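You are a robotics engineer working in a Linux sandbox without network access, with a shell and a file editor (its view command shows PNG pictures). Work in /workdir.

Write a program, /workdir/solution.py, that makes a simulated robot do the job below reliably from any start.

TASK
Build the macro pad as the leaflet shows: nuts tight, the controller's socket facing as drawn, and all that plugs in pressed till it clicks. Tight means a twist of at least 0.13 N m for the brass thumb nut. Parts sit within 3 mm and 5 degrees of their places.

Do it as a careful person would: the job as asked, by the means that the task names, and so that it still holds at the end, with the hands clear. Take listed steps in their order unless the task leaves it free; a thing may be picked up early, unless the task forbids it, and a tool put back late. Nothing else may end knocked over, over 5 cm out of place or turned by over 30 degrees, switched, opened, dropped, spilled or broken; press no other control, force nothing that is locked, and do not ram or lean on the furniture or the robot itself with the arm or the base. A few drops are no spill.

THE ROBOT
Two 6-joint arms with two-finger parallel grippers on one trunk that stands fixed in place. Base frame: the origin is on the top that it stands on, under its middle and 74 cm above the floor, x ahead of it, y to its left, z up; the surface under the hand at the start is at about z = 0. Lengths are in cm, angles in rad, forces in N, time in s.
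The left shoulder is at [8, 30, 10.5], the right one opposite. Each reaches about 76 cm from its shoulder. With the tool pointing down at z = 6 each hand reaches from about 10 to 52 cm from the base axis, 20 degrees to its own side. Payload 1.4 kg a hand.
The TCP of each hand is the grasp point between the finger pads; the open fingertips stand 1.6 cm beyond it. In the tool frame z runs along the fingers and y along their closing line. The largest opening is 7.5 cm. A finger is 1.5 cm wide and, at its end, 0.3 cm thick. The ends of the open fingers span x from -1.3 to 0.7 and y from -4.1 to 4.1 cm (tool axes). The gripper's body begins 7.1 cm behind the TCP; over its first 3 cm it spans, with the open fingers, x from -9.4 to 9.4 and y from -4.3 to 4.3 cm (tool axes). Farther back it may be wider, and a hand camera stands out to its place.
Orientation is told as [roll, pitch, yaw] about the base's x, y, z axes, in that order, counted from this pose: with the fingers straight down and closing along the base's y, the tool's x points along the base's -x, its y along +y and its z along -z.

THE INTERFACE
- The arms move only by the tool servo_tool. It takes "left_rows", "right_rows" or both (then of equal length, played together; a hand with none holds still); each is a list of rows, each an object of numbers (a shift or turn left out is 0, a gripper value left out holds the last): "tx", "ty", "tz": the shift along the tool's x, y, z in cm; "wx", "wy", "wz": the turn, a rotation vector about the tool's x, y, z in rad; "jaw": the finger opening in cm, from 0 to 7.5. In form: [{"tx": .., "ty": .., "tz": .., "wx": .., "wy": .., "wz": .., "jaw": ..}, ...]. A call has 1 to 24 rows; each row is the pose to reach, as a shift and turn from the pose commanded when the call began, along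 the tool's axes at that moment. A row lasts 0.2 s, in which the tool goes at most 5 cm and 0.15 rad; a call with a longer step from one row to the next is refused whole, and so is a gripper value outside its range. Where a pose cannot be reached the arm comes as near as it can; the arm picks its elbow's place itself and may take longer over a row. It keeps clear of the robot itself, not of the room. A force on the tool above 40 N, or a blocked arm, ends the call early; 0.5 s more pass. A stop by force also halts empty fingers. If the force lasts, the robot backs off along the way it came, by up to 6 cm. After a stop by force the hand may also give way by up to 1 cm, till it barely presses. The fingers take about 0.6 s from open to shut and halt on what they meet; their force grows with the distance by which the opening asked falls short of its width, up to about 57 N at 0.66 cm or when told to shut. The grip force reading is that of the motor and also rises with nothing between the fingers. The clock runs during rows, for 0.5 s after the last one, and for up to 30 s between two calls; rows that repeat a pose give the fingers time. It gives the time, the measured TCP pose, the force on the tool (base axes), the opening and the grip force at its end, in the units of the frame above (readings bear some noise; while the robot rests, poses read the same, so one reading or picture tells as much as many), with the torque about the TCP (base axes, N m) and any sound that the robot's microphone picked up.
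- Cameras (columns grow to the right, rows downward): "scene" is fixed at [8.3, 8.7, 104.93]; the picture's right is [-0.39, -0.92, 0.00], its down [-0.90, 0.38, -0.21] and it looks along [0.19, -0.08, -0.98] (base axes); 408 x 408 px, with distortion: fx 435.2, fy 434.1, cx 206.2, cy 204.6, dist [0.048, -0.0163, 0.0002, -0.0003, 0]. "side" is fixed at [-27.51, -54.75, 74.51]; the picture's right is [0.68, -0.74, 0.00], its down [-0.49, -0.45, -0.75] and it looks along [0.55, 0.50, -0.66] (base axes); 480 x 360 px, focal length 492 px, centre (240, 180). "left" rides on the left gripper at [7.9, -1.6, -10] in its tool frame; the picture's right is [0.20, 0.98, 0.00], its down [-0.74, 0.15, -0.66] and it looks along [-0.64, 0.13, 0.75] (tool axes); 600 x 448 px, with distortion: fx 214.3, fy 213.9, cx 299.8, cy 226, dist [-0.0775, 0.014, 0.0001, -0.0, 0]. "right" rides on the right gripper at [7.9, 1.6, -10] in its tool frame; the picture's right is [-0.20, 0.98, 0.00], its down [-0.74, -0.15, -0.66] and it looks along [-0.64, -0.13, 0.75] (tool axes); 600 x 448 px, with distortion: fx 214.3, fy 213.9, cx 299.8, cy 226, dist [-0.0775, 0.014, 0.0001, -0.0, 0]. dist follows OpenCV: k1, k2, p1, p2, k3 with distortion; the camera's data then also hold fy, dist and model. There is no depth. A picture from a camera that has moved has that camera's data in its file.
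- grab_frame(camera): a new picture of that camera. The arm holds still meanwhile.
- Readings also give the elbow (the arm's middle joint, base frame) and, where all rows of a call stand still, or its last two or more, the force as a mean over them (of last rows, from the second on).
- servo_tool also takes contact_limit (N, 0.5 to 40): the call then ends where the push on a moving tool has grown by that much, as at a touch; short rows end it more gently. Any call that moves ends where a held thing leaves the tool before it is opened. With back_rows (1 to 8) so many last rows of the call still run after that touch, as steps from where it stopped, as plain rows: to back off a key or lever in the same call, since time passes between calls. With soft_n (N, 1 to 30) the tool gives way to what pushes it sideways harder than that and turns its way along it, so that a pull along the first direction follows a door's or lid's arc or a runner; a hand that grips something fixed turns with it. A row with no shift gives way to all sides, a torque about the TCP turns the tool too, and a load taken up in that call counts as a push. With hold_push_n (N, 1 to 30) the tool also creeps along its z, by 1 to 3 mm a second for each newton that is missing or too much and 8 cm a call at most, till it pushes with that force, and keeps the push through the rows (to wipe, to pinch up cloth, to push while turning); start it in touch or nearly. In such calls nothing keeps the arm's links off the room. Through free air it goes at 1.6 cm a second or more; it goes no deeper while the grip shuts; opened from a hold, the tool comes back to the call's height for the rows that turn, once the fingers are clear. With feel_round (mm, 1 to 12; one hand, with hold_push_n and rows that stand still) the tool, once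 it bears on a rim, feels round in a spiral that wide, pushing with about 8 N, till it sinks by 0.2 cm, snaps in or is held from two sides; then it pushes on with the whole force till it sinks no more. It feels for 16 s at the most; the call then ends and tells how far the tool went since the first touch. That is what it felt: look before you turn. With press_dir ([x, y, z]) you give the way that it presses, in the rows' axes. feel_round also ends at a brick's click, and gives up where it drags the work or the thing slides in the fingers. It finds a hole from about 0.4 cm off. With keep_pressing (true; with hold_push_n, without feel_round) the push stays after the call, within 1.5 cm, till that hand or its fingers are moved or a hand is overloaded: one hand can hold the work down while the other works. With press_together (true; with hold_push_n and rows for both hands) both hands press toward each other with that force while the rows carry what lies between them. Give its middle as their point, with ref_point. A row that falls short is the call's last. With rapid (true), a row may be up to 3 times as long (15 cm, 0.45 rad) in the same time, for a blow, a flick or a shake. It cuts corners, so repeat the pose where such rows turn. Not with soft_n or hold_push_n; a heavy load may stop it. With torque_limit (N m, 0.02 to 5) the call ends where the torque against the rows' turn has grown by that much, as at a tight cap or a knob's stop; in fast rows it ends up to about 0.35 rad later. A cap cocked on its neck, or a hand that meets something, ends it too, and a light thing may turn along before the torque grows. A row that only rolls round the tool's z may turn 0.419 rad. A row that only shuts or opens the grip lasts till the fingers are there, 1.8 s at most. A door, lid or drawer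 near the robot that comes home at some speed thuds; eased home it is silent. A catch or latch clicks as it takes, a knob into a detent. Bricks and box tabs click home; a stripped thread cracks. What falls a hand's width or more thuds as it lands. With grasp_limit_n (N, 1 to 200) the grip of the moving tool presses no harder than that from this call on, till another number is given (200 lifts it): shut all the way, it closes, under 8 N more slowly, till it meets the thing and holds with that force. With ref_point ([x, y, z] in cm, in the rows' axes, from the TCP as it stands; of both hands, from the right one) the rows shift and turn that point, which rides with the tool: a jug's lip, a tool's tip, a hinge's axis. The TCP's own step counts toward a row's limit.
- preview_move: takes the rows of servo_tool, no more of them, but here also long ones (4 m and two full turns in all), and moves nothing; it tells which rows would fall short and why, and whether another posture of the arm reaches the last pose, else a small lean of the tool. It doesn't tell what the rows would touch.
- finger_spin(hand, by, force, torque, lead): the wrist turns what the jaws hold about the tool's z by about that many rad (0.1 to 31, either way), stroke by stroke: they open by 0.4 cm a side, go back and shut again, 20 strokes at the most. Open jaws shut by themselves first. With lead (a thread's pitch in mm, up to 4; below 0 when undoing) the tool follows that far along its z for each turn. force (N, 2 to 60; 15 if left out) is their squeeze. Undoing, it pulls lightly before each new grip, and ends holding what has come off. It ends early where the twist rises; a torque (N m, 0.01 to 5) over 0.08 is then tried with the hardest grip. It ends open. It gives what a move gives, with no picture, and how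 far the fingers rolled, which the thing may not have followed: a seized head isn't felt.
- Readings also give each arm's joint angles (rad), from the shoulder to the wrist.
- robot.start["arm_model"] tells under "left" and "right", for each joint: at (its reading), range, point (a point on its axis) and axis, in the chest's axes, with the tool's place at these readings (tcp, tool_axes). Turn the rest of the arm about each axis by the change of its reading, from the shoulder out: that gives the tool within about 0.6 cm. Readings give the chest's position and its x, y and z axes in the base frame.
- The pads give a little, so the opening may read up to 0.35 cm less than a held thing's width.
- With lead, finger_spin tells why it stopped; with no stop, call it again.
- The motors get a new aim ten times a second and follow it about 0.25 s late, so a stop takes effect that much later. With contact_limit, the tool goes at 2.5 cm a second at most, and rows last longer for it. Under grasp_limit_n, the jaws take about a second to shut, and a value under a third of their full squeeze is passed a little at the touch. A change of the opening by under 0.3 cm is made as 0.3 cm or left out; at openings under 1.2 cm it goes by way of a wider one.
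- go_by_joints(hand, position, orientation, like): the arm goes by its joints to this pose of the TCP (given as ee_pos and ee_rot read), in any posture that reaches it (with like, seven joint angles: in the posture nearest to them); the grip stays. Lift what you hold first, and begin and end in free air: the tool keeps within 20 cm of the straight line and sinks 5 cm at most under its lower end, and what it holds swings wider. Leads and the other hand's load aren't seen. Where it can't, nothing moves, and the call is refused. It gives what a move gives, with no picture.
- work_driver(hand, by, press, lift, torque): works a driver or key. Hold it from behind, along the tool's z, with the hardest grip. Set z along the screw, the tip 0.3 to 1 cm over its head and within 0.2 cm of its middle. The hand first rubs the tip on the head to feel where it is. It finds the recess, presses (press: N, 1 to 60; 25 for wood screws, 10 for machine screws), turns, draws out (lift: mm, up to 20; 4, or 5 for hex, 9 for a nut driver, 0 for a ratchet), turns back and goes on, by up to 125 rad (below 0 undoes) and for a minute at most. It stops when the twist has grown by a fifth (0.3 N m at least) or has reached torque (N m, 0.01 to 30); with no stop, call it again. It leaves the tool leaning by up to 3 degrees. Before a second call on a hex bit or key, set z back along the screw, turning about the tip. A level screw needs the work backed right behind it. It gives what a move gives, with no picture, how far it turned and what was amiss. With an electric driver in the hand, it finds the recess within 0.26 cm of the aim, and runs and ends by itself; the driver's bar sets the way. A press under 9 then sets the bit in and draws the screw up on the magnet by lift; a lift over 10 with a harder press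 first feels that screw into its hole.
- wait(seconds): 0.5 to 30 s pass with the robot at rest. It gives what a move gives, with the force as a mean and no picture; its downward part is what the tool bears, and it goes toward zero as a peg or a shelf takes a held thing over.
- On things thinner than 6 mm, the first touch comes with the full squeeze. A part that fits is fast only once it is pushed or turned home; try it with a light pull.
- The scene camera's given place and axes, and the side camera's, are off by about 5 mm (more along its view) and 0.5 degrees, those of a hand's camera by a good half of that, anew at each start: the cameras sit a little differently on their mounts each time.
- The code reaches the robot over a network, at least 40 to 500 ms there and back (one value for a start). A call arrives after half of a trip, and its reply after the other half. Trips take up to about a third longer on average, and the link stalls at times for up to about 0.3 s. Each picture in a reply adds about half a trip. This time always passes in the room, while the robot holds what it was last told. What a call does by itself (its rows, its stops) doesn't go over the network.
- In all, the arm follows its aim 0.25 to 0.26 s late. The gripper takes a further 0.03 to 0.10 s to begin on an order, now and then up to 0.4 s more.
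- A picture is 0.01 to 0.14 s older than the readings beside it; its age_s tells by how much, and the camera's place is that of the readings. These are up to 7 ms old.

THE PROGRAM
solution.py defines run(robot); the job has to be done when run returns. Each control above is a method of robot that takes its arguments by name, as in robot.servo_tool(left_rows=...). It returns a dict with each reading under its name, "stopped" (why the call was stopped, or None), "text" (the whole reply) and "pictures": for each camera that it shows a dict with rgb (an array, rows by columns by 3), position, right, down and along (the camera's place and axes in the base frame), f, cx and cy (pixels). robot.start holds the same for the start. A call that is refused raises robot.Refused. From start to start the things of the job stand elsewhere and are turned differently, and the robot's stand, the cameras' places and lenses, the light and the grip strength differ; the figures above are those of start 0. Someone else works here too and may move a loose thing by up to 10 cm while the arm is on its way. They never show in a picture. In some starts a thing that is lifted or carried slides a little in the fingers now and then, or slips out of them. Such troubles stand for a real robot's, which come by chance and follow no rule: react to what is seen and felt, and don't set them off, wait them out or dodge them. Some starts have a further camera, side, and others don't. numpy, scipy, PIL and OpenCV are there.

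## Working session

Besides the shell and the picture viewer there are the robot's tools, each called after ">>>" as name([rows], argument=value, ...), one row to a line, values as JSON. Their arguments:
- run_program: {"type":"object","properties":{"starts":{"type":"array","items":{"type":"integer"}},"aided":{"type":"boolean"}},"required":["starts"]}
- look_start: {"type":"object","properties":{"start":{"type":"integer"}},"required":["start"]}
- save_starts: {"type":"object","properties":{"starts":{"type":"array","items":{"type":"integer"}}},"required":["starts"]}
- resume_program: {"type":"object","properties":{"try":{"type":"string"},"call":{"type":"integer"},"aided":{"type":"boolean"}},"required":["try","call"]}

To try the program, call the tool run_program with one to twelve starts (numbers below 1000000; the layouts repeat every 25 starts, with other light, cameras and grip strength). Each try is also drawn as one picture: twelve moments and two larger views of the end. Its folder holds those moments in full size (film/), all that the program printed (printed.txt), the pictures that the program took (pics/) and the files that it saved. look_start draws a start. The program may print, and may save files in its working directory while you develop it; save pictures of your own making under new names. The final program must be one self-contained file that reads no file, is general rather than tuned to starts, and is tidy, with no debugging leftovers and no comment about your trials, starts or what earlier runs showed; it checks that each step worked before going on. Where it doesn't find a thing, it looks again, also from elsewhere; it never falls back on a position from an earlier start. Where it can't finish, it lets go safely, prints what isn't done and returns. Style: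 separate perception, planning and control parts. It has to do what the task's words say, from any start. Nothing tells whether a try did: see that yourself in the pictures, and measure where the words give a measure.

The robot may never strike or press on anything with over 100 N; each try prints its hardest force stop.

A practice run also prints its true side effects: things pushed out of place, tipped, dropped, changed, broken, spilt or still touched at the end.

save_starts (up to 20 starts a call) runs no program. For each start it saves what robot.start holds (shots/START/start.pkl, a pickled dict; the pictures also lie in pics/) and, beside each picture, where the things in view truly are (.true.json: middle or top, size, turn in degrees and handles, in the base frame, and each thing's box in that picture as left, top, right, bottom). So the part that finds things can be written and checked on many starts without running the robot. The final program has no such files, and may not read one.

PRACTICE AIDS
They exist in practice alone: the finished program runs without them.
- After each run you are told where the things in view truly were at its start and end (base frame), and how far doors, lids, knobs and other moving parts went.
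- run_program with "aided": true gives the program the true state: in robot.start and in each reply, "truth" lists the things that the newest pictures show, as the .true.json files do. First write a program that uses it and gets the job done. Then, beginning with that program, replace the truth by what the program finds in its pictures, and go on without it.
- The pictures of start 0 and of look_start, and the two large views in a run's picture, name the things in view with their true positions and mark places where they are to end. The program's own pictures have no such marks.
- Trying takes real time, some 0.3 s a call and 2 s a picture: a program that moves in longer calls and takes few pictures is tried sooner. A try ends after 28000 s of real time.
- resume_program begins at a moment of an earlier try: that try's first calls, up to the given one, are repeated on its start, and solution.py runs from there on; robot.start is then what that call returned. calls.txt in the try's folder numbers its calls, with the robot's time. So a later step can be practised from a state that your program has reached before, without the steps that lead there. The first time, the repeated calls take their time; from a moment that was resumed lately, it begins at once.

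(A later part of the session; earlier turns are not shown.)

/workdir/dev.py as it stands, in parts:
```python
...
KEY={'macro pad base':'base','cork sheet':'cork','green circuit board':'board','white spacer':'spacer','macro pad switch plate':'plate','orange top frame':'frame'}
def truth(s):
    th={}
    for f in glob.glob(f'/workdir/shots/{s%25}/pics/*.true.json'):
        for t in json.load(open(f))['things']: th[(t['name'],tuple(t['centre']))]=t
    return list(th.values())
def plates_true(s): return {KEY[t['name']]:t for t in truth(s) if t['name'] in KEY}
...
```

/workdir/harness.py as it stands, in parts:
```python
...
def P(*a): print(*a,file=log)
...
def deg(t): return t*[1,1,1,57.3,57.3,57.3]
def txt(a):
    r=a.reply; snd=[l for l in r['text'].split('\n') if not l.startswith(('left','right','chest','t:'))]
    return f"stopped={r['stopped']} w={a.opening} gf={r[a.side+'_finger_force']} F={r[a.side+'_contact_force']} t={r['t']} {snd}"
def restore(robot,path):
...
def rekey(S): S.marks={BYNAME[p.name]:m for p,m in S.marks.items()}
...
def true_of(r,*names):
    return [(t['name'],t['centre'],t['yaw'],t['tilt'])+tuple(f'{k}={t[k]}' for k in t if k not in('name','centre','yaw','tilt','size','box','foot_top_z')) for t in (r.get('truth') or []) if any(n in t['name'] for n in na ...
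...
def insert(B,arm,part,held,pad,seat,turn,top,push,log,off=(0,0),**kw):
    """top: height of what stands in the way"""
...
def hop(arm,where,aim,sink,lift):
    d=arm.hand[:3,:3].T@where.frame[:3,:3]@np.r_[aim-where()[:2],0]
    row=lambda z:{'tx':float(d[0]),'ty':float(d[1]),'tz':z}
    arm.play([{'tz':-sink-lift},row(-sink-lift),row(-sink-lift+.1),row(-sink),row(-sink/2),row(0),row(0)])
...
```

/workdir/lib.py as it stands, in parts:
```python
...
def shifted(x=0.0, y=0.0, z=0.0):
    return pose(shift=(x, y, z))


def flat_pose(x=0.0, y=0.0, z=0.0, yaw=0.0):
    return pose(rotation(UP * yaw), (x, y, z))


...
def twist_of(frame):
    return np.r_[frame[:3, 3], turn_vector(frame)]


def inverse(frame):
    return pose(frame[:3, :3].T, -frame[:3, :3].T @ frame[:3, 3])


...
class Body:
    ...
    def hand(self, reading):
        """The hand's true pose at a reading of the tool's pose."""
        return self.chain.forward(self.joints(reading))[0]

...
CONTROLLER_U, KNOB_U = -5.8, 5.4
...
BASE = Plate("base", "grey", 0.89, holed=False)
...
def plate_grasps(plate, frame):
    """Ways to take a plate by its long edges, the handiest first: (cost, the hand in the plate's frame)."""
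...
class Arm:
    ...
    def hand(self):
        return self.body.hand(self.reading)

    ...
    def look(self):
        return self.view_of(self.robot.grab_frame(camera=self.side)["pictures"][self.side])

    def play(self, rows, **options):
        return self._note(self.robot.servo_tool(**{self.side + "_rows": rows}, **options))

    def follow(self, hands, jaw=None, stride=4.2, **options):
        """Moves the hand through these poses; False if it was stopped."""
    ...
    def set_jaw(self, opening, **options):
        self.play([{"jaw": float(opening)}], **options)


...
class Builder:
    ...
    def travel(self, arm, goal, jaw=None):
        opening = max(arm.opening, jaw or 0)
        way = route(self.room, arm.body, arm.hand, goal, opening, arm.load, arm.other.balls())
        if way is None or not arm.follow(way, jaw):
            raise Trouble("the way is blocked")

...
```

```bash
cd /workdir; cat runs/028*/log.txt | sed 's/stopped=None //; s/ \[\]//g' | cut -c1-170
```

```text
========= display
options [(np.float64(1.5703778325361375), 3.141592653589793, 0), (np.float64(1.0862577544241168), 3.141592653589793, 3.141592653589793)]
display seen 37 40 [10.31  2.67 -0.01] yaw -76.5 lean [ 0.01 -0.02]
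down w=4.18 gf=0.0 F=[-0.2, -0.3, -0.4] t=398.0 [-0.04 -0.04  0.04 -0.13  0.04  0.11]
close look 38 40 [-0.02  0.09 -0.   -0.02 -0.02 -0.13]
grip w=2.89 gf=55.7 F=[0.3, 1.1, 0.3] t=399.7 [-0.06 -0.02  0.07 -0.02  0.21  0.11]
lifted w=2.89 gf=56.0 F=[-1.3, -2.2, -0.5] t=400.9 [('small display', [10.2, 2.7, 3.1], -77.0, 2)]
held [-0.04  0.08  0.06  0.    0.19 -0.02]
in hand 21 23 [-0.04  0.   -0.03 -0.11 -1.09 -0.41]
pad seen 105 136 [ 0.01  0.08 -0.   -0.58 -0.06  0.2 ]
pad [ 23.39 -21.01   2.02] yaw 85.8 lean [ 0.02 -0.16]
in hand 13 23 [ 0.03 -0.   -0.   -0.07  0.05 -0.11] in tool [-0.01 -0.08  2.03]
top frame 105 136 [ 0.    0.05 -0.01 -0.02 -0.07  0.19]
holes 71 86 [ 0.03  0.12  0.01 -0.   -0.    0.11]
above [-0.07 -0.04  0.71  0.27  0.12 -0.15] w=2.89 gf=55.7 F=[1.3, 0.6, 0.3] t=408.4 [([22.6, -26.7, 3.3], -94.0, 2)] 36
hop [-0.15  0.03  0.3   0.38  0.23 -0.03] [-0.9, 0.2, 6.8] [([22.7, -26.6, 2.9], -94.0, 2)]
hop [-0.01 -0.01  0.3   0.27  0.23 -0.26] [0.0, 0.1, 4.6] [([22.6, -26.7, 2.9], -94.0, 2)]
hop [ 0.16  0.02  0.31  0.4   0.23 -0.26] [-0.7, 0.8, 5.8] [([22.7, -26.9, 2.9], -94.0, 2)]
hop [-0.02  0.15  0.09  0.45  0.29 -0.2 ] [0.0, 0.2, 1.4] [([22.8, -26.8, 2.7], -94.0, 2)]
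hop [ 0.14  0.05  0.29  0.4   0.23 -0.2 ] [-1.3, 0.4, 5.2] [([22.7, -26.8, 2.9], -94.0, 2)]
hop [ 0.02 -0.11  0.3   0.39  0.23 -0.2 ] [0.3, -0.3, 4.7] [([22.6, -26.8, 2.9], -94.0, 2)]
hop [-0.19 -0.01  0.3   0.38  0.23 -0.03] [-0.4, -0.8, 5.5] [([22.7, -26.6, 2.9], -94.0, 2)]
hop [-0.24 -0.09  0.3   0.37  0.24 -0.03] [0.0, -0.4, 4.2] [([22.6, -26.6, 2.9], -94.0, 2)]
hop [-0.19 -0.09  0.31  0.43  0.24 -0.15] [0.3, 0.7, 3.4] [([22.6, -26.6, 2.9], -94.0, 2)]
hop [-0.08 -0.09  0.32  0.38  0.24 -0.26] [-0.5, 2.2, 4.1] [([22.6, -26.6, 2.9], -94.0, 2)]
hop [ 0.02  0.22  0.09  0.45  0.23 -0.26] [0.7, 0.5, 2.2] [([22.8, -26.7, 2.7], -94.0, 2)]
hop [ 0.    0.2   0.14  0.4   0.23 -0.15] [-0.3, 0.6, 0.6] [([22.8, -26.7, 2.7], -94.0, 2)]
hop [-0.08  0.16  0.08  0.56  0.24 -0.09] [0.4, 0.0, 3.0] [([22.8, -26.7, 2.7], -94.0, 1)]
hop [ 0.15 -0.12  0.31  0.39  0.12 -0.26] [1.1, 1.8, 4.2] [([22.5, -26.9, 2.9], -94.0, 2)]
hop [-0.07 -0.16  0.29  0.38  0.12 -0.15] [0.8, 0.5, 6.1] [([22.5, -26.7, 2.9], -94.0, 1)]
centre [-0.02  0.18] 4
aim [-0.04  0.22  0.07  0.39  0.12 -0.26] w=2.89 gf=55.9 F=[-0.5, -0.6, 4.4] t=440.0 [([22.9, -26.7, 2.7], -94.0, 1)] 117
8 [-0.06  0.23  0.05  0.5   0.12 -0.26] w=2.89 gf=55.6 F=[0.4, 0.9, 6.7] t=441.5 [([22.9, -26.7, 2.7], -94.0, 1)] 122
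12 [-0.04  0.24  0.01  0.62  0.01 -0.38] w=2.89 gf=55.3 F=[0.3, 1.2, 11.9] t=442.9 [([22.9, -26.7, 2.7], -94.0, 1)] 126
16 [-0.04  0.23 -0.07  0.67  0.13 -0.38] w=2.89 gf=56.0 F=[-1.0, 1.8, 15.4] t=444.3 ['heard: snap'] [([22.9, -26.7, 2.6], -94.0, 1)] 129
open [-0.04  0.2  -0.01  0.78  0.02 -0.38] w=3.66 gf=0.1 F=[0.4, -0.3, 0.6] t=446.3 [([22.9, -26.7, 2.6], -94.0, 0)] 134
up None w=3.96 gf=0.0 F=[-0.1, 0.5, -0.2] t=448.7 [([22.9, -26.7, 2.6], -94.0, 0)] 138
========= red key switch
options [(np.float64(0.9695029495046135), 0, 0), (np.float64(1.7254058086354096), 0, 3.141592653589793)]
red switch seen 35 40 [  6.75 -16.61   0.  ] yaw 46.1 lean [0.   0.01]
down w=2.96 gf=0.0 F=[0.1, -0.4, -0.3] t=458.1 [-0.04  0.01  0.04 -0.01 -0.05 -0.11]
close look 38 40 [-0.04  0.06 -0.01 -0.01  0.03  0.45]
grip w=1.37 gf=55.9 F=[0.9, -0.6, -0.6] t=459.3 [ 0.    0.03  0.06  0.16  0.06 -0.16]
lifted w=1.33 gf=56.1 F=[-0.5, -1.2, -0.2] t=460.5 [('red key switch', [6.6, -16.6, 3.7], 137.0, 1), ('red keycap', [31.2, -23.3, 0.6], 169.0, 0)]
held [-0.03 -0.03  0.04  0.15  0.04  0.28]
in hand 11 17 [-0.06 -0.03 -0.01 -0.03 -0.06  0.3 ]
pad seen 96 122 [ 0.02  0.02 -0.07 -1.15 -0.27  0.27]
pad [ 23.38 -21.01   2.02] yaw 85.9 lean [ 0.05 -0.19]
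in hand 13 17 [ 0.07  0.    0.01 -0.17 -0.13  0.25] in tool [0.09 0.01 2.32]
top frame 86 120 [ 0.02  0.02 -0.03 -0.01 -0.02  0.15]
holes 31 54 [ 0.01  0.08 -0.01 -0.    0.01 -0.06]
above [ 0.07 -0.14  1.15 -0.47 -0.08  0.17] w=1.33 gf=55.9 F=[1.5, -0.2, 0.3] t=467.6 [([23.1, -24.2, 3.2], 176.0, 0)] 170
hop [ 0.1  -0.21  0.46 -0.76 -0.37  0.19] [-1.0, 1.0, 3.8] [([23.2, -24.1, 2.5], 176.0, 1)]
hop [-0.05 -0.03  0.34 -0.76 -0.26  0.07] [-0.7, 1.4, 3.6] [([23.0, -24.2, 2.4], 176.0, 1)]
hop [ 0.01  0.01  0.1  -0.7  -0.26  0.07] [-0.5, 0.0, 2.7] [([22.9, -24.2, 2.1], 175.0, 0)]
hop [-0.04 -0.    0.11 -0.87 -0.49 -0.1 ] [0.2, -0.2, 2.4] [([22.9, -24.2, 2.1], 175.0, 1)]
hop [ 0.06  0.05  0.14 -1.14 -0.26 -0.04] [0.7, 0.5, 0.6] [([22.9, -24.2, 2.2], 175.0, 1)]
hop [-0.06 -0.04  0.12 -0.76 -0.09 -0.05] [0.4, 0.2, 2.9] [([23.0, -24.2, 2.1], 175.0, 1)]
hop [-0.05  0.    0.12 -0.98 -0.26 -0.04] [-0.8, 0.4, 3.3] [([22.9, -24.2, 2.1], 175.0, 1)]
hop [-0.28 -0.07  0.48 -0.99 -0.26 -0.16] [-0.7, 0.2, 6.3] [([23.0, -24.4, 2.5], 175.0, 1)]
hop [-0.18 -0.06  0.47 -0.99 -0.26 -0.04] [-0.1, 0.8, 6.7] [([23.0, -24.4, 2.5], 175.0, 1)]
hop [-0.1  -0.13  0.47 -1.1  -0.37 -0.04] [0.5, -0.1, 4.4] [([23.1, -24.4, 2.5], 175.0, 1)]
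hop [ 0.01  0.16  0.46 -0.86 -0.26  0.07] [0.4, 0.7, 6.1] [([22.8, -24.2, 2.5], 175.0, 1)]
hop [ 0.02  0.18  0.46 -1.08 -0.26  0.02] [0.0, 0.4, 5.4] [([22.8, -24.2, 2.5], 175.0, 1)]
hop [-0.05  0.01  0.11 -1.09 -0.26  0.02] [-0.4, 0.3, 3.1] [([22.9, -24.2, 2.1], 175.0, 1)]
hop [ 0.03  0.03  0.13 -0.97 -0.09  0.01] [-0.5, -0.6, 0.8] [([22.9, -24.2, 2.2], 175.0, 1)]
hop [ 0.   -0.14  0.45 -1.14 -0.2  -0.1 ] [-0.6, 1.1, 7.7] [([23.1, -24.2, 2.5], 175.0, 1)]
centre [-0.02  0.01] 7
aim [-0.02  0.01  0.14 -1.03 -0.2   0.01] w=1.33 gf=56.0 F=[-0.1, 0.1, -0.4] t=499.1 [([22.9, -24.2, 2.2], 175.0, 1)] 253
8 [-0.    0.01  0.1  -1.15 -0.26  0.02] w=1.33 gf=56.4 F=[0.0, -0.3, 8.1] t=500.5 [([23.0, -24.2, 2.1], 175.0, 1)] 258
12 [ 0.02 -0.   -0.02 -1.26 -0.32  0.02] w=1.33 gf=55.5 F=[-0.6, 0.5, 10.5] t=502.0 ['heard: snap'] [([23.0, -24.2, 2.0], 175.0, 1)] 263
open [-0.01 -0.    0.02 -1.26 -0.32  0.02] w=2.37 gf=0.0 F=[-0.8, -0.2, 0.8] t=504.0 [([23.0, -24.2, 2.0], 175.0, 0)] 268
up None w=3.96 gf=0.2 F=[-0.2, -0.2, -0.2] t=506.0 [([23.0, -24.2, 2.0], 175.0, 0)] 272
========= red keycap
options [(np.float64(0.968857740657739), 0, 0), (np.float64(1.7267340301337457), 0, 3.141592653589793)]
red keycap seen 40 40 [ 31.34 -23.34  -0.01] yaw -11.5 lean [-0.02 -0.02]
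down w=3.15 gf=0.0 F=[0.6, -0.5, -0.2] t=512.6 [-0.03 -0.03 -0.06 -0.18  0.01  0.16]
close look 39 40 [ 0.06  0.01 -0.01  0.03  0.01  0.77]
grip w=1.66 gf=55.6 F=[0.1, -0.2, 0.2] t=513.8 [ 0.05 -0.05  0.07 -0.18  0.01  0.16]
lifted w=1.66 gf=56.1 F=[-1.5, -0.8, -1.3] t=515.0 [('red key switch', [23.0, -24.2, 2.0], 175.0, 0), ('red keycap', [31.2, -23.3, 3.2], 169.0, 1)]
held [ 0.11 -0.06  0.06 -0.15  0.    0.93]
in hand 16 16 [ 0.01 -0.06 -0.01  0.06 -0.02 -0.68]
pad seen 90 118 [-0.01  0.04 -0.08 -0.7  -0.17  0.27]
pad [ 23.38 -21.     2.01] yaw 85.9 lean [ 0.08 -0.19]
in hand 9 17 [-0.01  0.01 -0.01 -0.1  -0.04  0.15] in tool [-0.12 -0.01  1.81]
top frame 88 118 [-0.02  0.02 -0.04 -0.   -0.01  0.07]
holes 30 55 [-0.02  0.1  -0.02 -0.    0.01 -0.24]
above [ 0.   -0.05  0.72  0.15 -0.23  0.16] w=1.66 gf=56.5 F=[-0.3, 1.0, 0.1] t=522.6 [([23.0, -24.4, 3.6], -94.0, 1)] 306
hop [ 0.11 -0.02  0.17 -0.02 -0.52 -0.  ] [0.2, 0.3, 0.9] [([23.0, -24.3, 3.1], -94.0, 1)]
hop [ 0.09 -0.04  0.21 -0.07 -0.64 -0.23] [-0.8, -0.1, 0.7] [([23.0, -24.3, 3.1], -95.0, 1)]
hop [ 0.09 -0.05  0.19 -0.07 -0.69 -0.23] [0.0, 0.7, 0.6] [([23.0, -24.2, 3.1], -95.0, 1)]
hop [ 0.05 -0.07  0.21 -0.18 -0.98 -0.28] [0.0, 1.5, 0.7] [([23.0, -24.3, 3.1], -95.0, 1)]
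hop [ 0.04  0.15  0.35 -0.29 -0.58 -0.17] [0.6, 0.7, 1.2] [([22.8, -24.3, 3.3], -95.0, 1)]
hop [ 0.04 -0.08  0.23 -0.18 -0.7  -0.28] [-0.4, 1.3, 0.1] [([23.0, -24.3, 3.1], -95.0, 1)]
hop [ 0.02 -0.06  0.21 -0.3  -1.09 -0.16] [0.0, 1.4, -0.1] [([23.0, -24.3, 3.1], -95.0, 2)]
hop [-0.31  0.06  0.34 -0.15 -0.86 -0.11] [0.5, -0.4, 3.0] [([22.8, -24.6, 3.3], -95.0, 1)]
hop [-0.25 -0.15  0.36 -0.2  -0.86 -0.22] [0.1, 0.9, 4.1] [([23.0, -24.6, 3.3], -95.0, 1)]
hop [-0.21  0.02  0.35 -0.09 -0.75 -0.11] [0.5, -0.7, 3.5] [([22.9, -24.6, 3.3], -95.0, 1)]
hop [ 0.17  0.06  0.23 -0.4  -0.81 -0.22] [0.7, -0.2, -0.6] [([22.9, -24.2, 3.1], -95.0, 1)]
hop [-0.09  0.26  0.35 -0.23 -0.7  -0.34] [0.4, 0.2, 2.7] [([22.6, -24.4, 3.3], -95.0, 1)]
hop [ 0.07 -0.02  0.23 -0.46 -0.98 -0.16] [0.5, -0.1, 0.4] [([23.0, -24.3, 3.2], -95.0, 1)]
hop [ 0.07 -0.03  0.16 -0.41 -0.92 -0.1 ] [0.3, 0.6, 2.1] [([22.9, -24.3, 3.1], -95.0, 1)]
hop [-0.11  0.01  0.36 -0.19 -0.69 -0.11] [0.1, 1.1, 4.1] [([22.9, -24.5, 3.3], -95.0, 1)]
centre [ 0.08 -0.03] 9
aim [ 0.06 -0.04  0.21 -0.02 -0.98 -0.22] w=1.66 gf=56.0 F=[-1.0, 0.7, 0.1] t=554.2 [([23.0, -24.3, 3.1], -95.0, 2)] 404
8 [ 0.07 -0.05  0.13 -0.07 -0.98 -0.22] w=1.66 gf=56.4 F=[-0.5, 0.3, 8.0] t=555.7 [([23.0, -24.3, 3.1], -95.0, 1)] 410
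12 [ 0.07 -0.1   0.   -0.13 -0.98 -0.39] w=1.66 gf=55.8 F=[-0.7, 1.1, 13.3] t=557.1 ['heard: snap'] [([23.0, -24.3, 3.0], -95.0, 1)] 415
open [ 0.04 -0.12 -0.7  -0.03 -0.7  -0.4 ] w=2.48 gf=0.1 F=[0.0, 0.1, 1.0] t=558.3 [([22.9, -24.2, 3.0], -95.0, 0)] 419
up None w=3.96 gf=0.0 F=[0.3, 0.6, 0.7] t=560.3 [([22.9, -24.2, 3.0], -95.0, 0)] 423
========= knob
options [(np.float64(0.6901306761728581), 0, 0)]
knob seen 40 40 [32.69 -0.9  -0.01] yaw 41.7 lean [0.04 0.  ]
down w=3.37 gf=0.1 F=[2.4, 0.8, 1.0] t=567.7 [-0.02 -0.07  0.03 -0.05  0.01  0.08]
close look 12 40 [ 0.08 -0.09  0.    0.    0.   -0.03]
grip w=1.85 gf=55.8 F=[-0.4, -1.6, 0.4] t=569.0 [ 0.04 -0.07  0.08  0.07  0.24  0.09]
lifted w=1.85 gf=55.9 F=[0.1, 0.7, -0.2] t=570.2
held [0.12 0.02 0.08 0.07 0.23 0.06]
in hand 14 16 [-0.03  0.02 -0.01  0.03 -0.08  0.13]
pad seen 98 140 [-0.05  0.06  0.04  0.28  0.18  0.2 ]
pad [ 23.37 -21.01   2.01] yaw 85.9 lean [ 0.08 -0.19]
in hand 7 18 [-0.16  0.02 -0.01 -0.12 -0.07  0.04] in tool [-0.1  -0.    1.99]
top frame 99 128 [-0.08  0.08 -0.    0.    0.02  0.2 ]
holes 57 74 [ 0.08  0.13  0.01 -0.01  0.01  0.02]
above [-0.05 -0.01  1.26  0.22  0.27 -0.2 ] w=1.85 gf=55.5 F=[-0.1, -0.9, 0.4] t=574.9 451
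hop [ 0.04 -0.11  0.99 -0.06  0.04 -0.19] [-0.2, 0.4, 3.2]
hop [ 0.04 -0.03  0.73 -0.23 -0.02 -0.07] [1.1, 1.5, -0.2]
hop [ 0.08 -0.09  0.65 -0.18  0.26 -0.08] [-0.2, 0.2, 0.2]
hop [-0.06  0.18  1.05 -0.18  0.44  0.15] [1.7, -0.2, 5.6]
hop [ 0.06  0.14  1.06 -0.34  0.38  0.1 ] [0.8, 0.3, 6.8]
hop [-0.01 -0.11  0.62 -0.35  0.43  0.04] [0.8, 0.8, 0.8]
hop [-0.02 -0.14  0.57 -0.35  0.32  0.04] [1.3, 0.6, -1.1]
hop [-0.32  0.16  1.06 -0.08  0.55  0.14] [1.1, 1.6, 5.8]
hop [-0.19 -0.03  1.06 -0.3   0.38  0.04] [-0.1, 0.4, 5.8]
hop [-0.   -0.1   0.98 -0.24  0.38  0.26] [0.0, 1.7, 7.2]
hop [-0.09 -0.02  1.07 -0.3   0.38  0.15] [-0.7, 0.9, 6.3]
hop [ 0.04  0.18  1.07 -0.4   0.38  0.21] [-0.4, 0.2, 5.3]
hop [-0.07  0.14  1.05 -0.34  0.32  0.04] [-0.2, 0.7, 5.0]
hop [ 0.19 -0.01  1.07 -0.34  0.44  0.15] [0.4, 0.5, 6.5]
hop [-0.02 -0.14  0.97 -0.35  0.38  0.04] [-0.1, 1.3, 3.8]
centre [ 0.02 -0.11] 3
aim [-0.03 -0.14  0.97 -0.46  0.15  0.05] w=1.85 gf=55.8 F=[-0.2, 0.0, 2.7] t=606.4 525
aim [ 0.   -0.16  0.96 -0.3   0.38  0.04] w=1.85 gf=55.7 F=[-0.7, 1.6, 5.2] t=608.4 531
aim [ 0.   -0.11  0.96 -0.46  0.15  0.1 ] w=1.85 gf=56.1 F=[0.0, 0.5, 3.1] t=610.4 537
aim [ 0.01 -0.09  0.96 -0.46  0.15  0.1 ] w=1.85 gf=55.8 F=[-0.2, 0.5, 2.2] t=612.4 543
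aim [-0.09 -0.    1.07 -0.19  0.44  0.2 ] w=1.85 gf=55.8 F=[-0.5, 0.1, 5.6] t=614.4 549
8 [-0.1  -0.01  1.07 -0.19  0.49  0.15] w=1.85 gf=55.9 F=[-0.3, 0.9, 7.9] t=615.8 554
12 [-0.09 -0.01  1.05 -0.19  0.49  0.15] w=1.85 gf=56.3 F=[0.3, 0.9, 11.5] t=617.2 559
16 [-0.11 -0.01  1.03 -0.63  0.03  0.17] w=1.85 gf=56.0 F=[-0.1, 0.8, 12.8] t=618.6 565
20 [-0.12 -0.04  0.97 -0.85 -0.14  0.06] w=1.85 gf=56.2 F=[-1.5, 1.5, 19.9] t=620.0 571
25 [-0.16 -0.    0.92 -0.96  0.03  0.06] w=1.85 gf=56.5 F=[-1.3, 2.0, 21.4] t=621.4 578
30 [-0.47 -0.    0.3  -1.27  0.64  0.05] w=1.85 gf=55.9 F=[-0.6, 0.0, 12.5] t=622.9 583
open [-0.75  0.09 -0.71 -0.69  1.94  0.13] stopped=stopped in row 1 (right hand): the force on the tool passed its limit at 40 N (the readings are from after the stop); t
up None w=4.03 gf=0.1 F=[0.8, -0.4, -0.1] t=626.0 ['stops so far: 1, the hardest at 40 N'] 592
```

```bash
cd /workdir
cat runs/016_start12/solution.py; cat runs/017_start12/solution.py; cat runs/016_start12/log.txt | cut -c1-220 | head -14;  cat runs/017_start12/log.txt | cut -c1-260 | tail -22
```

```text
import sys; sys.path.insert(0,'/workdir')
from harness import *
def run(robot):
    B,pad,held=restore(robot,'/workdir/runs/014_start12/s.pkl'); rekey(B.scene); arm=B.right
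    def where(): return carry(inverse(pad),carry(arm.hand,[0,0,FINGERTIP])), round(arm.body.joints(arm.reading)[5],2)
    def log(s): P(s,where(),txt(arm),arm.reply['right_torque'],[t[1:3] for t in true_of(arm.reply,'nut','base') if t[1][0]<40],round(time.time()-t0))
    t0=time.time(); robot.grab_frame(camera='right')
    arm.play([{}]*3,hold_push_n=4); log('push')
    c=carry(pad,[POST_U,0,0]); bearing=math.atan2(c[1]+30,c[0]-6)
    def at(yaw,tip): return tool_pose([c[0],c[1],tip+FINGERTIP],yaw)
    def rows(hands,jaws): return [dict(zip(ROW_KEYS,twist_of(inverse(arm.reading)@arm.body.reading_for(h)).tolist()),**({} if j is None else {'jaw':j})) for h,j in zip(hands,jaws)]
    tip=where()[0][2]; y=hand_yaw(arm.hand)
    arm.play(rows([at(a,tip) for a in np.linspace(y,bearing-1.6,14)[1:]],[None]*13),hold_push_n=4); log('first')
    arm.set_jaw(3.2); log('open')
    for k in range(12):
        y=hand_yaw(arm.hand); n=math.ceil((bearing+1.5-y)/.38)
        # rotation vectors wrap at pi: keep each call under that
        arm.play(rows([at(a,2.65) for a in np.linspace(y,bearing+1.5,n+1)[1:]],[3.2]*n),rapid=True); log('back')
        y=hand_yaw(arm.hand)
        hs=[at(bearing+1.5,2.65)]*3+[at(a,2.62) for a in np.linspace(bearing+1.5,bearing-1.55,10)[1:]]
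        arm.play(rows(hs,[1.55]*len(hs)),rapid=True,torque_limit=.07); log('turn')
        stop=arm.reply['stopped']
        arm.set_jaw(3.2)
        if stop: break
    save(B,'s.pkl',pad,held)
import sys; sys.path.insert(0,'/workdir')
from harness import *
def run(robot):
    B,pad,held=restore(robot,'/workdir/runs/016_start12/s.pkl'); rekey(B.scene); arm=B.right
    def where(): return carry(inverse(pad),carry(arm.hand,[0,0,FINGERTIP])), round(arm.body.joints(arm.reading)[5],2)
    def log(s): P(s,where(),txt(arm),arm.reply['right_torque'],[t[1:3] for t in true_of(arm.reply,'nut','base') if t[1][0]<40],round(time.time()-t0))
    t0=time.time(); pad,v=see_pad(B,arm,pad)
    c=carry(pad,[POST_U,0,0]); bearing=math.atan2(c[1]+30,c[0]-6)
    def at(yaw,tip): return tool_pose([c[0],c[1],tip+FINGERTIP],yaw)
    def rows(hands,jaws): return [dict(zip(ROW_KEYS,twist_of(inverse(arm.reading)@arm.body.reading_for(h)).tolist()),**({} if j is None else {'jaw':j})) for h,j in zip(hands,jaws)]
    def back(to=1.5):
        y=hand_yaw(arm.hand); n=math.ceil((bearing+to-y)/.38)
        arm.play(rows([at(a,2.6) for a in np.linspace(y,bearing+to,n+1)[1:]],[3.2]*n),rapid=True); arm.settle(at(bearing+to,2.6)); log('back')
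    for k in range(4):
        back()
        hs=[at(bearing+1.5,2.6)]*3+[at(a,2.6) for a in np.linspace(bearing+1.5,bearing-1.55,10)[1:]]
        arm.play(rows(hs,[1.55]*len(hs)),rapid=True,torque_limit=.07); log('turn')
        stop=arm.reply['stopped']
        arm.set_jaw(3.2)
        if stop: break
    back(1.0)
    for lim in (.1,.16,.22,.3):
        arm.set_jaw(0); log('grip')
        y=hand_yaw(arm.hand); p=arm.hand[:3,3]
        arm.play(rows([tool_pose(p,y-.05*i) for i in range(1,13)],[None]*12),torque_limit=lim); log(f'tight {lim}')
        arm.set_jaw(3.2); log('open')
    save(B,'s.pkl',pad,held)
push (array([8.73, 0.16, 2.91]), np.float64(0.0)) stopped=None w=1.66 gf=55.3 F=[0.1, 1.0, 4.8] t=196.4 [] [0.01, 0.12, -0.01] [([23.3, -21.1, 1.6], -94.0), ([23.9, -12.3, 3.2], -44.0)] 10
first (array([8.9 , 0.16, 2.87]), np.float64(1.41)) stopped=None w=1.66 gf=56.1 F=[1.6, -0.3, 3.8] t=199.7 [] [0.1, -0.09, 0.07] [([23.3, -21.1, 1.6], -94.0), ([23.9, -12.3, 3.2], -135.0)] 31
open (array([8.87, 0.13, 2.77]), np.float64(1.41)) stopped=None w=3.18 gf=0.0 F=[0.6, 0.0, 0.7] t=200.7 [] [0.02, 0.06, 0.01] [([23.3, -21.1, 1.6], -94.0), ([23.9, -12.3, 3.2], -135.0)] 35
back (array([ 8.62, -0.3 ,  2.22]), np.float64(-1.32)) stopped=None w=3.18 gf=0.1 F=[1.6, 1.2, 0.1] t=203.1 [] [-0.01, 0.05, -0.03] [([23.3, -21.1, 1.6], -94.0), ([23.9, -12.3, 3.2], -135.0)] 38
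turn (array([8.86, 0.29, 2.29]), np.float64(1.37)) stopped=None w=1.7 gf=7.9 F=[1.3, 1.3, -0.5] t=206.2 [] [0.02, 0.01, 0.02] [([23.2, -21.1, 1.6], -93.0), ([23.7, -12.3, 3.1], 63.0)] 58
back (array([ 8.64, -0.24,  2.95]), np.float64(-1.33)) stopped=None w=3.22 gf=0.0 F=[0.0, -0.4, -0.5] t=209.5 [] [0.01, -0.04, -0.02] [([23.2, -21.1, 1.6], -93.0), ([23.7, -12.3, 3.1], 63.0)] 65
turn (array([9.06, 0.47, 2.87]), np.float64(1.38)) stopped=None w=1.74 gf=12.0 F=[0.3, -0.2, 1.9] t=212.9 [] [-0.01, -0.02, 0.03] [([23.2, -21.1, 1.6], -94.0), ([23.7, -12.3, 3.1], -112.0)] 84
back (array([ 8.56, -0.29,  2.38]), np.float64(-1.32)) stopped=None w=3.22 gf=0.0 F=[0.0, 0.2, 1.3] t=216.1 [] [0.0, 0.0, -0.02] [([23.2, -21.1, 1.6], -94.0), ([23.7, -12.3, 3.1], -110.0)] 91
turn (array([9.03, 0.32, 2.44]), np.float64(1.37)) stopped=None w=1.74 gf=12.2 F=[-0.5, 0.7, -0.8] t=219.6 [] [0.09, 0.07, 0.05] [([23.3, -21.1, 1.6], -94.0), ([24.0, -12.3, 3.1], 79.0)] 113
back (array([ 8.63, -0.36,  3.  ]), np.float64(-1.32)) stopped=None w=3.15 gf=0.1 F=[1.4, 1.8, 0.7] t=222.8 [] [-0.03, 0.04, -0.03] [([23.3, -21.1, 1.6], -95.0), ([24.0, -12.3, 3.0], 79.0)] 120
turn (array([8.96, 0.08, 2.85]), np.float64(1.37)) stopped=None w=1.7 gf=9.5 F=[0.9, 0.3, 2.8] t=226.2 [] [0.04, -0.05, 0.06] [([23.3, -21.1, 1.6], -95.0), ([24.0, -12.3, 3.0], -88.0)] 139
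back (array([ 8.6 , -0.04,  2.32]), np.float64(-1.32)) stopped=None w=3.22 gf=0.1 F=[0.9, 2.1, 1.1] t=229.6 [] [-0.01, 0.07, -0.04] [([23.3, -21.1, 1.6], -95.0), ([24.0, -12.3, 3.0], -88.0)] 147
turn (array([8.89, 0.17, 2.31]), np.float64(1.38)) stopped=None w=1.7 gf=11.1 F=[0.4, 1.2, 0.2] t=232.6 [] [0.02, -0.06, 0.08] [([23.2, -21.0, 1.6], -94.0), ([23.8, -12.3, 3.0], 96.0)] 165
back (array([ 8.82, -0.13,  2.76]), np.float64(-1.33)) stopped=None w=3.22 gf=0.0 F=[1.4, 2.3, 0.3] t=236.0 [] [0.03, 0.05, -0.08] [([23.3, -21.0, 1.6], -94.0), ([23.9, -12.3, 3.0], 97.0)] 173
pad [ 23.38 -21.05   2.03] yaw 85.7 lean [ 0.04 -0.09]
back (array([ 8.79, -0.07,  2.59]), np.float64(-1.33)) stopped=None w=3.26 gf=0.0 F=[1.1, 0.3, 0.1] t=284.2 [] [-0.03, -0.02, 0.03] [([23.2, -21.0, 1.6], -94.0), ([23.8, -12.2, 2.7], -16.0)] 5
turn (array([8.89, 0.22, 2.64]), np.float64(1.36)) stopped=None w=1.7 gf=12.9 F=[0.4, 1.0, 0.2] t=287.6 [] [0.06, -0.02, 0.09] [([23.2, -21.0, 1.6], -94.0), ([23.8, -12.2, 2.7], -54.0)] 18
back (array([8.82, 0.06, 2.56]), np.float64(-1.33)) stopped=None w=3.18 gf=0.0 F=[1.3, 0.6, 0.6] t=291.9 [] [-0.02, 0.04, -0.03] [([23.2, -21.0, 1.6], -94.0), ([23.8, -12.2, 2.7], -54.0)] 26
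turn (array([8.88, 0.15, 2.66]), np.float64(1.37)) stopped=None w=1.7 gf=14.3 F=[1.2, 1.8, -0.4] t=296.6 [] [-0.1, 0.04, 0.01] [([23.2, -21.0, 1.6], -94.0), ([23.8, -12.2, 2.7], -58.0)] 42
back (array([8.71, 0.01, 2.59]), np.float64(-1.33)) stopped=None w=3.18 gf=0.2 F=[-1.3, -1.4, -0.1] t=300.8 [] [0.02, -0.02, 0.0] [([23.2, -21.0, 1.6], -94.0), ([23.8, -12.2, 2.7], -58.0)] 49
turn (array([8.91, 0.17, 2.56]), np.float64(1.37)) stopped=None w=1.7 gf=14.5 F=[2.7, 1.1, 1.2] t=304.2 [] [0.03, 0.04, 0.05] [([23.2, -21.0, 1.6], -94.0), ([23.8, -12.2, 2.7], -59.0)] 61
back (array([8.83, 0.09, 2.58]), np.float64(-1.33)) stopped=None w=3.18 gf=0.0 F=[0.7, -0.5, 0.1] t=308.7 [] [-0.04, -0.02, 0.05] [([23.2, -21.0, 1.6], -94.0), ([23.8, -12.2, 2.7], -59.0)] 70
turn (array([8.9 , 0.15, 2.62]), np.float64(0.05)) stopped=stopped in row 9 (right hand): the torque grew by the amount asked; the commanded pose is now the measured one w=1.7 gf=15.4 F=[-1.6, -1.4, -0.2] t=311.8 ['stopped in row 9 (right hand): the torque gre
back (array([ 8.84, -0.02,  2.54]), np.float64(-0.86)) stopped=None w=3.18 gf=0.1 F=[1.3, 0.6, 0.3] t=314.1 [] [0.03, 0.0, 0.0] [([23.2, -21.0, 1.6], -94.0), ([23.8, -12.2, 2.7], -59.0)] 84
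grip (array([8.74, 0.05, 2.58]), np.float64(-0.87)) stopped=None w=1.66 gf=55.7 F=[1.9, 1.4, 0.3] t=315.1 [] [0.03, 0.12, 0.03] [([23.2, -21.0, 1.6], -94.0), ([23.8, -12.2, 2.7], -59.0)] 88
tight 0.1 (array([8.73, 0.08, 2.58]), np.float64(-0.84)) stopped=stopped in row 3 (right hand): the torque grew by the amount asked; the commanded pose is now the measured one w=1.66 gf=56.1 F=[-0.5, -1.3, 0.2] t=316.1 ['stopped in row 3 (right hand): the torq
open (array([8.75, 0.08, 2.58]), np.float64(-0.84)) stopped=None w=3.26 gf=0.0 F=[0.8, 0.3, 0.0] t=317.2 [] [0.0, -0.01, -0.03] [([23.2, -21.0, 1.6], -94.0), ([23.8, -12.2, 2.7], -62.0)] 95
grip (array([8.74, 0.08, 2.58]), np.float64(-0.84)) stopped=None w=1.66 gf=55.8 F=[-0.9, -0.1, 0.0] t=318.3 [] [0.0, -0.11, 0.02] [([23.2, -21.0, 1.6], -94.0), ([23.8, -12.2, 2.7], -62.0)] 98
tight 0.16 (array([8.71, 0.07, 2.59]), np.float64(-0.71)) stopped=stopped in row 5 (right hand): the torque grew by the amount asked; the commanded pose is now the measured one w=1.66 gf=55.8 F=[1.1, -0.5, 0.3] t=320.6 ['stopped in row 5 (right hand): the torq
open (array([8.72, 0.08, 2.59]), np.float64(-0.71)) stopped=None w=3.26 gf=0.1 F=[0.4, -0.8, 0.1] t=321.6 [] [0.01, 0.02, 0.0] [([23.2, -21.0, 1.6], -94.0), ([23.8, -12.2, 2.7], -70.0)] 110
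grip (array([8.71, 0.06, 2.59]), np.float64(-0.71)) stopped=None w=1.66 gf=56.2 F=[0.2, -0.2, 0.4] t=322.7 [] [-0.03, -0.06, 0.02] [([23.2, -21.0, 1.6], -94.0), ([23.8, -12.2, 2.7], -70.0)] 113
tight 0.22 (array([8.74, 0.1 , 2.57]), np.float64(-0.52)) stopped=stopped in row 6 (right hand): the torque grew by the amount asked; the commanded pose is now the measured one w=1.66 gf=56.3 F=[-0.1, 0.8, 0.9] t=325.5 ['stopped in row 6 (right hand): the torq
open (array([8.74, 0.12, 2.57]), np.float64(-0.52)) stopped=None w=3.26 gf=0.1 F=[0.4, 0.4, 0.4] t=326.5 [] [-0.01, 0.02, -0.01] [([23.2, -21.0, 1.6], -94.0), ([23.8, -12.2, 2.7], -82.0)] 129
grip (array([8.74, 0.12, 2.57]), np.float64(-0.52)) stopped=None w=1.66 gf=56.0 F=[-0.4, -0.2, -0.5] t=327.6 [] [-0.04, -0.11, 0.02] [([23.2, -21.0, 1.6], -94.0), ([23.8, -12.2, 2.7], -82.0)] 132
tight 0.3 (array([8.78, 0.12, 2.57]), np.float64(-0.4)) stopped=stopped in row 5 (right hand): the torque grew by the amount asked; the commanded pose is now the measured one w=1.66 gf=55.9 F=[0.0, 0.2, -0.4] t=329.9 ['stopped in row 5 (right hand): the torque
open (array([8.76, 0.14, 2.57]), np.float64(-0.4)) stopped=None w=3.26 gf=0.0 F=[0.9, 0.3, 0.0] t=330.9 [] [0.02, 0.01, 0.01] [([23.2, -21.0, 1.6], -94.0), ([23.8, -12.2, 2.7], -89.0)] 145
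```

```bash
cd /workdir; python - <<'E'
import sys; sys.path.insert(0,'/workdir')
from dev import *
for s in range(25):
    T=plates_true(s); f=lambda k:(f"{k} ({T[k]['centre'][0]:.0f},{T[k]['centre'][1]:.0f},{T[k]['centre'][2]:.1f}) {T[k]['yaw']:.0f}/{T[k]['tilt']}" if k in T else k+' ?')
    far=[(t['name'].split()[-1],t['centre'][:2]) for t in truth(s) if t['name'] not in KEY and (min(np.hypot(t['centre'][0]-6,t['centre'][1]-y) for y in (30,-30))>46 or min(np.hypot(t['centre'][0]-6,t['centre'][1]-y) for y in (30,-30))<13 or np.hypot(*t['centre'][:2])<11.5 or t['tilt']>2)]
    print(s,f('base'),f('board'),f('cork'),f('plate'),far)
E
```

```text
0 base (17,-5,1.6) 5/0 board (29,-27,2.4) -23/1 cork (40,-8,1.3) -90/0 plate (24,13,1.4) -87/0 [('display', [7.1, 9.0])]
1 base (24,-38,1.6) -90/0 board (9,-57,1.7) -27/7 cork (40,-38,1.3) -90/0 plate (23,-14,1.4) -89/0 []
2 base (18,-14,1.6) 34/0 board (28,-40,2.2) 83/17 cork (40,-18,1.3) -90/0 plate (24,5,1.4) -96/0 [('switch', [2.7, -10.1])]
3 base (12,-12,1.6) -19/0 board (17,-30,1.1) 96/0 cork (40,-18,1.3) -90/0 plate (24,5,1.4) -88/0 [('nut', [9.7, -0.9])]
4 base (24,-38,1.6) -90/0 board (27,-67,2.3) -19/1 cork (38,-39,1.3) -87/0 plate (24,-15,1.4) -87/0 [('display', [45.6, -55.7]), ('keycap', [10.5, -20.4])]
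5 base (14,-1,1.6) 78/0 board (30,-27,2.4) 0/1 cork (40,-8,1.3) -96/0 plate (24,16,1.4) -90/0 [('switch', [18.5, -28.8])]
6 base (25,-18,1.6) -93/0 board (37,-34,2.5) 61/0 cork (40,-18,1.3) -90/0 plate (24,6,1.4) -90/0 [('switch', [50.1, -45.9]), ('keycap', [8.7, -3.4])]
7 base (29,-27,1.6) -83/0 board (38,-34,2.5) -91/2 cork (38,-27,1.3) -93/0 plate (24,-4,1.4) -90/0 [('display', [45.2, -61.0]), ('switch', [14.6, -36.5])]
8 base (24,-9,1.6) -99/0 board (20,-32,2.2) -78/14 cork (41,-7,1.3) -84/0 plate (24,16,1.4) -90/0 [('display', [11.0, -0.6])]
9 base (24,-18,1.6) -90/0 board (37,-20,2.5) 109/0 cork (40,-18,1.3) -91/0 plate (24,6,1.4) -90/0 [('switch', [12.0, -25.6]), ('switch', [13.7, -36.4])]
10 base (25,-30,1.6) -88/0 board (16,-50,2.0) 38/7 cork (40,-28,1.3) -90/0 plate (23,-7,1.4) -90/0 [('nut', [3.6, -9.4]), ('switch', [14.7, -29.3])]
11 base (15,-62,1.6) -69/0 board (40,-59,2.5) 86/0 cork (41,-37,1.3) -90/0 plate (24,-15,1.4) -90/0 [('nut', [13.8, -39.5]), ('nut', [48.6, -10.8])]
12 base (23,-21,1.6) -94/0 board (21,-41,1.1) -15/0 cork (38,-18,1.3) -94/0 plate (26,6,1.4) -93/0 [('nut', [53.6, 3.1]), ('display', [10.3, 2.8]), ('switch', [46.6, -0.2]), ('keycap', [49.8, 4.0])]
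13 base (10,-15,1.6) 12/0 board (33,-31,1.8) 72/4 cork (40,-18,1.7) -90/4 plate (26,5,1.4) -96/0 [('nut', [50.9, 15.3]), ('board', [8.7, 1.7])]
14 base (22,-2,1.6) 9/0 board (26,-34,2.3) 116/0 cork (40,-8,1.3) -90/0 plate (24,16,1.4) -90/0 [('nut', [52.4, -38.1]), ('nut', [54.2, 18.1]), ('board', [45.8, -1.1])]
15 base (16,-17,1.6) -91/0 board (26,-51,2.3) -74/0 cork (40,-27,1.3) -89/0 plate (24,-4,1.4) -90/0 []
16 base (25,-46,1.6) -77/0 board (28,-66,2.2) 32/23 cork (40,-43,1.3) -88/0 plate (24,-19,1.4) -93/0 [('nut', [46.6, -74.4]), ('nut', [13.4, -32.0]), ('display', [50.1, -69.1]), ('switch', [13.9, -76.9])]
17 base (27,-38,1.6) -98/0 board (40,-59,2.6) -100/6 cork (42,-39,1.3) -88/0 plate (24,-14,1.4) -90/0 [('board', [50.6, -7.8])]
18 base (27,-11,1.6) 90/0 board (40,-29,2.5) -70/0 cork (40,-8,1.3) -90/0 plate (24,16,1.4) -90/0 [('switch', [18.1, -27.2])]
19 base (24,-18,1.6) -90/0 board (20,-42,1.9) 61/5 cork (40,-18,1.3) -90/0 plate (25,5,1.4) -86/0 []
20 base (24,-42,1.6) -94/0 board (25,-74,1.8) -176/15 cork (39,-43,1.3) -91/0 plate (23,-20,1.4) -83/0 [('keycap', [15.7, -23.7])]
21 base (26,-19,1.6) -87/0 board (21,-44,1.9) 165/9 cork (40,-18,1.3) -90/0 plate (25,5,1.4) -89/0 [('switch', [15.5, -35.1]), ('switch', [15.3, -26.3]), ('keycap', [53.8, 9.7])]
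22 base (19,-14,1.6) -174/0 board (22,-31,2.3) 106/0 cork (40,-8,1.3) -90/0 plate (27,15,1.4) -88/0 [('board', [8.4, 6.4])]
23 base (12,-17,1.6) 178/0 board (35,-45,2.0) -92/18 cork (40,-17,1.3) -90/0 plate (26,5,1.4) -98/0 [('keycap', [45.0, -1.2])]
24 base (16,-15,1.6) -10/0 board (36,-36,2.4) 173/1 cork (40,-8,1.3) -90/0 plate (27,11,1.4) -90/0 [('display', [45.7, -0.5]), ('switch', [30.6, -32.5])]
```

```bash
cd /workdir; grep -E " (608.4|610.4|612.4|614.4) s" runs/028_start12/calls.txt; cat > solution.py <<'E'
import sys; sys.path.insert(0,'/workdir')
from harness import *
def run(robot):
    B,pad,held=restore(robot,'/workdir/runs/028_start12/knob.pkl'); rekey(B.scene); arm=B.right; B.room.leaflets=[(45.5,-50,-6)]
    t0=time.time(); name='knob'
    def log(s,w=None): P(s,w,txt(arm),[t[1:4] for t in true_of(arm.reply,name,'base')],round(time.time()-t0))
    def where(): return deg(twist_of(inverse(pad@shifted(KNOB_U,0,2.2))@arm.hand@held))
    where.frame=pad
    def wiggle(r):
        arm.play([{'tx':r*math.cos(a),'ty':r*math.sin(a)} for a in np.arange(8)*math.pi/4]+[{}]); log(f'wiggle {r}',where())
    log('start',where())
    for aim in (None,(0,-.15),(.14,-.08),(.06,.02),(-.05,-.08),(.06,-.2),(.06,-.08)):
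        if aim: hop(arm,where,np.array(aim),.5,1.0); log('hop',where())
        for r in (.25,.45):
            if where()[2]>.85: wiggle(r)
    if where()[2]<.85:
        for n in (4,8,12,16,20,25,30):
            r=arm.play([{}]*4,hold_push_n=n); log(n,where())
            if 'snap' in r['text'] or 'click' in r['text']: break
    arm.play([{}]*4,hold_push_n=1); log('unload',where()); arm.look()
    arm.set_jaw(2.8); log('open',where()); arm.follow([shifted(z=4)@arm.hand]); arm.look(); arm.set_jaw(6.8)
    # is moving the pad counted as a side effect?
    g=plate_grasps(BASE,pad@shifted(z=.89))[0][1]; h=pad@shifted(z=.89)@g
    B.travel(arm,shifted(z=4)@h); arm.follow([h]); arm.set_jaw(0,grasp_limit_n=30); log('grip')
    arm.follow([shifted(z=2.5)@h]); log('lifted'); h=shifted(0,-9,0)@h@flat_pose(yaw=.7)
    arm.follow([shifted(z=2.5)@h]); arm.follow([h]); arm.set_jaw(7); arm.follow([shifted(z=6)@h]); log('moved')
E
```

```text
421 608.4 s servo_tool
422 610.4 s servo_tool
423 612.4 s servo_tool
424 614.4 s servo_tool
```

>>> resume_program(try="028_start12", call=422, aided=true)

```text
start 12: the program ran to its end; ended at 658 s after 31 calls; force stops 0; side effects: none; picture: runs/029_start12/film.png
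truly, at the start (base frame, cm): macro pad base middle [23.3, -21.1, 1.6], turned -94.0 degrees; cork sheet middle [37.9, -17.9, 1.3], turned -94.0 degrees; green circuit board middle [20.6, -40.8, 1.1], turned -15.0 degrees; white spacer middle [39.6, -41.5, 1.3], turned -90.0 degrees; macro pad switch plate middle [25.9, 5.5, 1.4], turned -93.0 degrees; orange top frame middle [39.0, 4.8, 1.4], turned -94.0 degrees; brass thumb nut middle [33.3, -52.8, 0.7], turned -49.0 degrees; brass thumb nut middle [53.6, 3.1, 0.7], turned -166.0 degrees; blue controller board middle [31.1, -14.9, 0.6], turned -28.0 degrees; small display middle [10.3, 2.8, 0.5], turned -77.0 degrees; red key switch middle [6.6, -16.7, 0.8], turned 135.0 degrees; green key switch middle [46.6, -0.2, 0.8], turned -54.0 degrees; blue key switch middle [29.2, -50.3, 0.8], turned 29.0 degrees; red keycap middle [31.2, -23.3, 0.6], turned 169.0 degrees; yellow keycap middle [49.8, 4.0, 0.6], turned -80.0 degrees; green keycap middle [12.0, -7.8, 0.6], turned 2.0 degrees
truly, at the end (base frame, cm): macro pad base middle [23.1, -29.7, 2.0], turned -133.0 degrees; cork sheet middle [23.2, -29.7, 1.4], turned -133.0 degrees; green circuit board middle [23.1, -29.6, 2.6], turned 46.0 degrees; white spacer middle [23.2, -29.7, 1.8], turned -133.0 degrees; macro pad switch plate middle [23.1, -29.6, 2.0], turned 47.0 degrees; orange top frame middle [23.1, -29.6, 2.3], turned -133.0 degrees; brass thumb nut middle [29.0, -23.1, 3.1], turned -129.0 degrees; brass thumb nut middle [53.6, 3.1, 0.7], turned -166.0 degrees; blue controller board middle [19.1, -33.8, 2.3], turned 46.0 degrees; small display middle [19.0, -33.7, 3.0], turned -134.0 degrees; red key switch middle [20.8, -32.0, 2.5], turned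 136.0 degrees; yellow key switch middle [22.6, -49.5, 0.8], turned -178.0 degrees; green key switch middle [46.6, -0.2, 0.8], turned -54.0 degrees; blue key switch middle [29.2, -50.3, 0.8], turned 29.0 degrees; red keycap middle [20.7, -31.8, 3.4], turned -134.0 degrees; yellow keycap middle [49.8, 4.0, 0.6], turned -80.0 degrees
```

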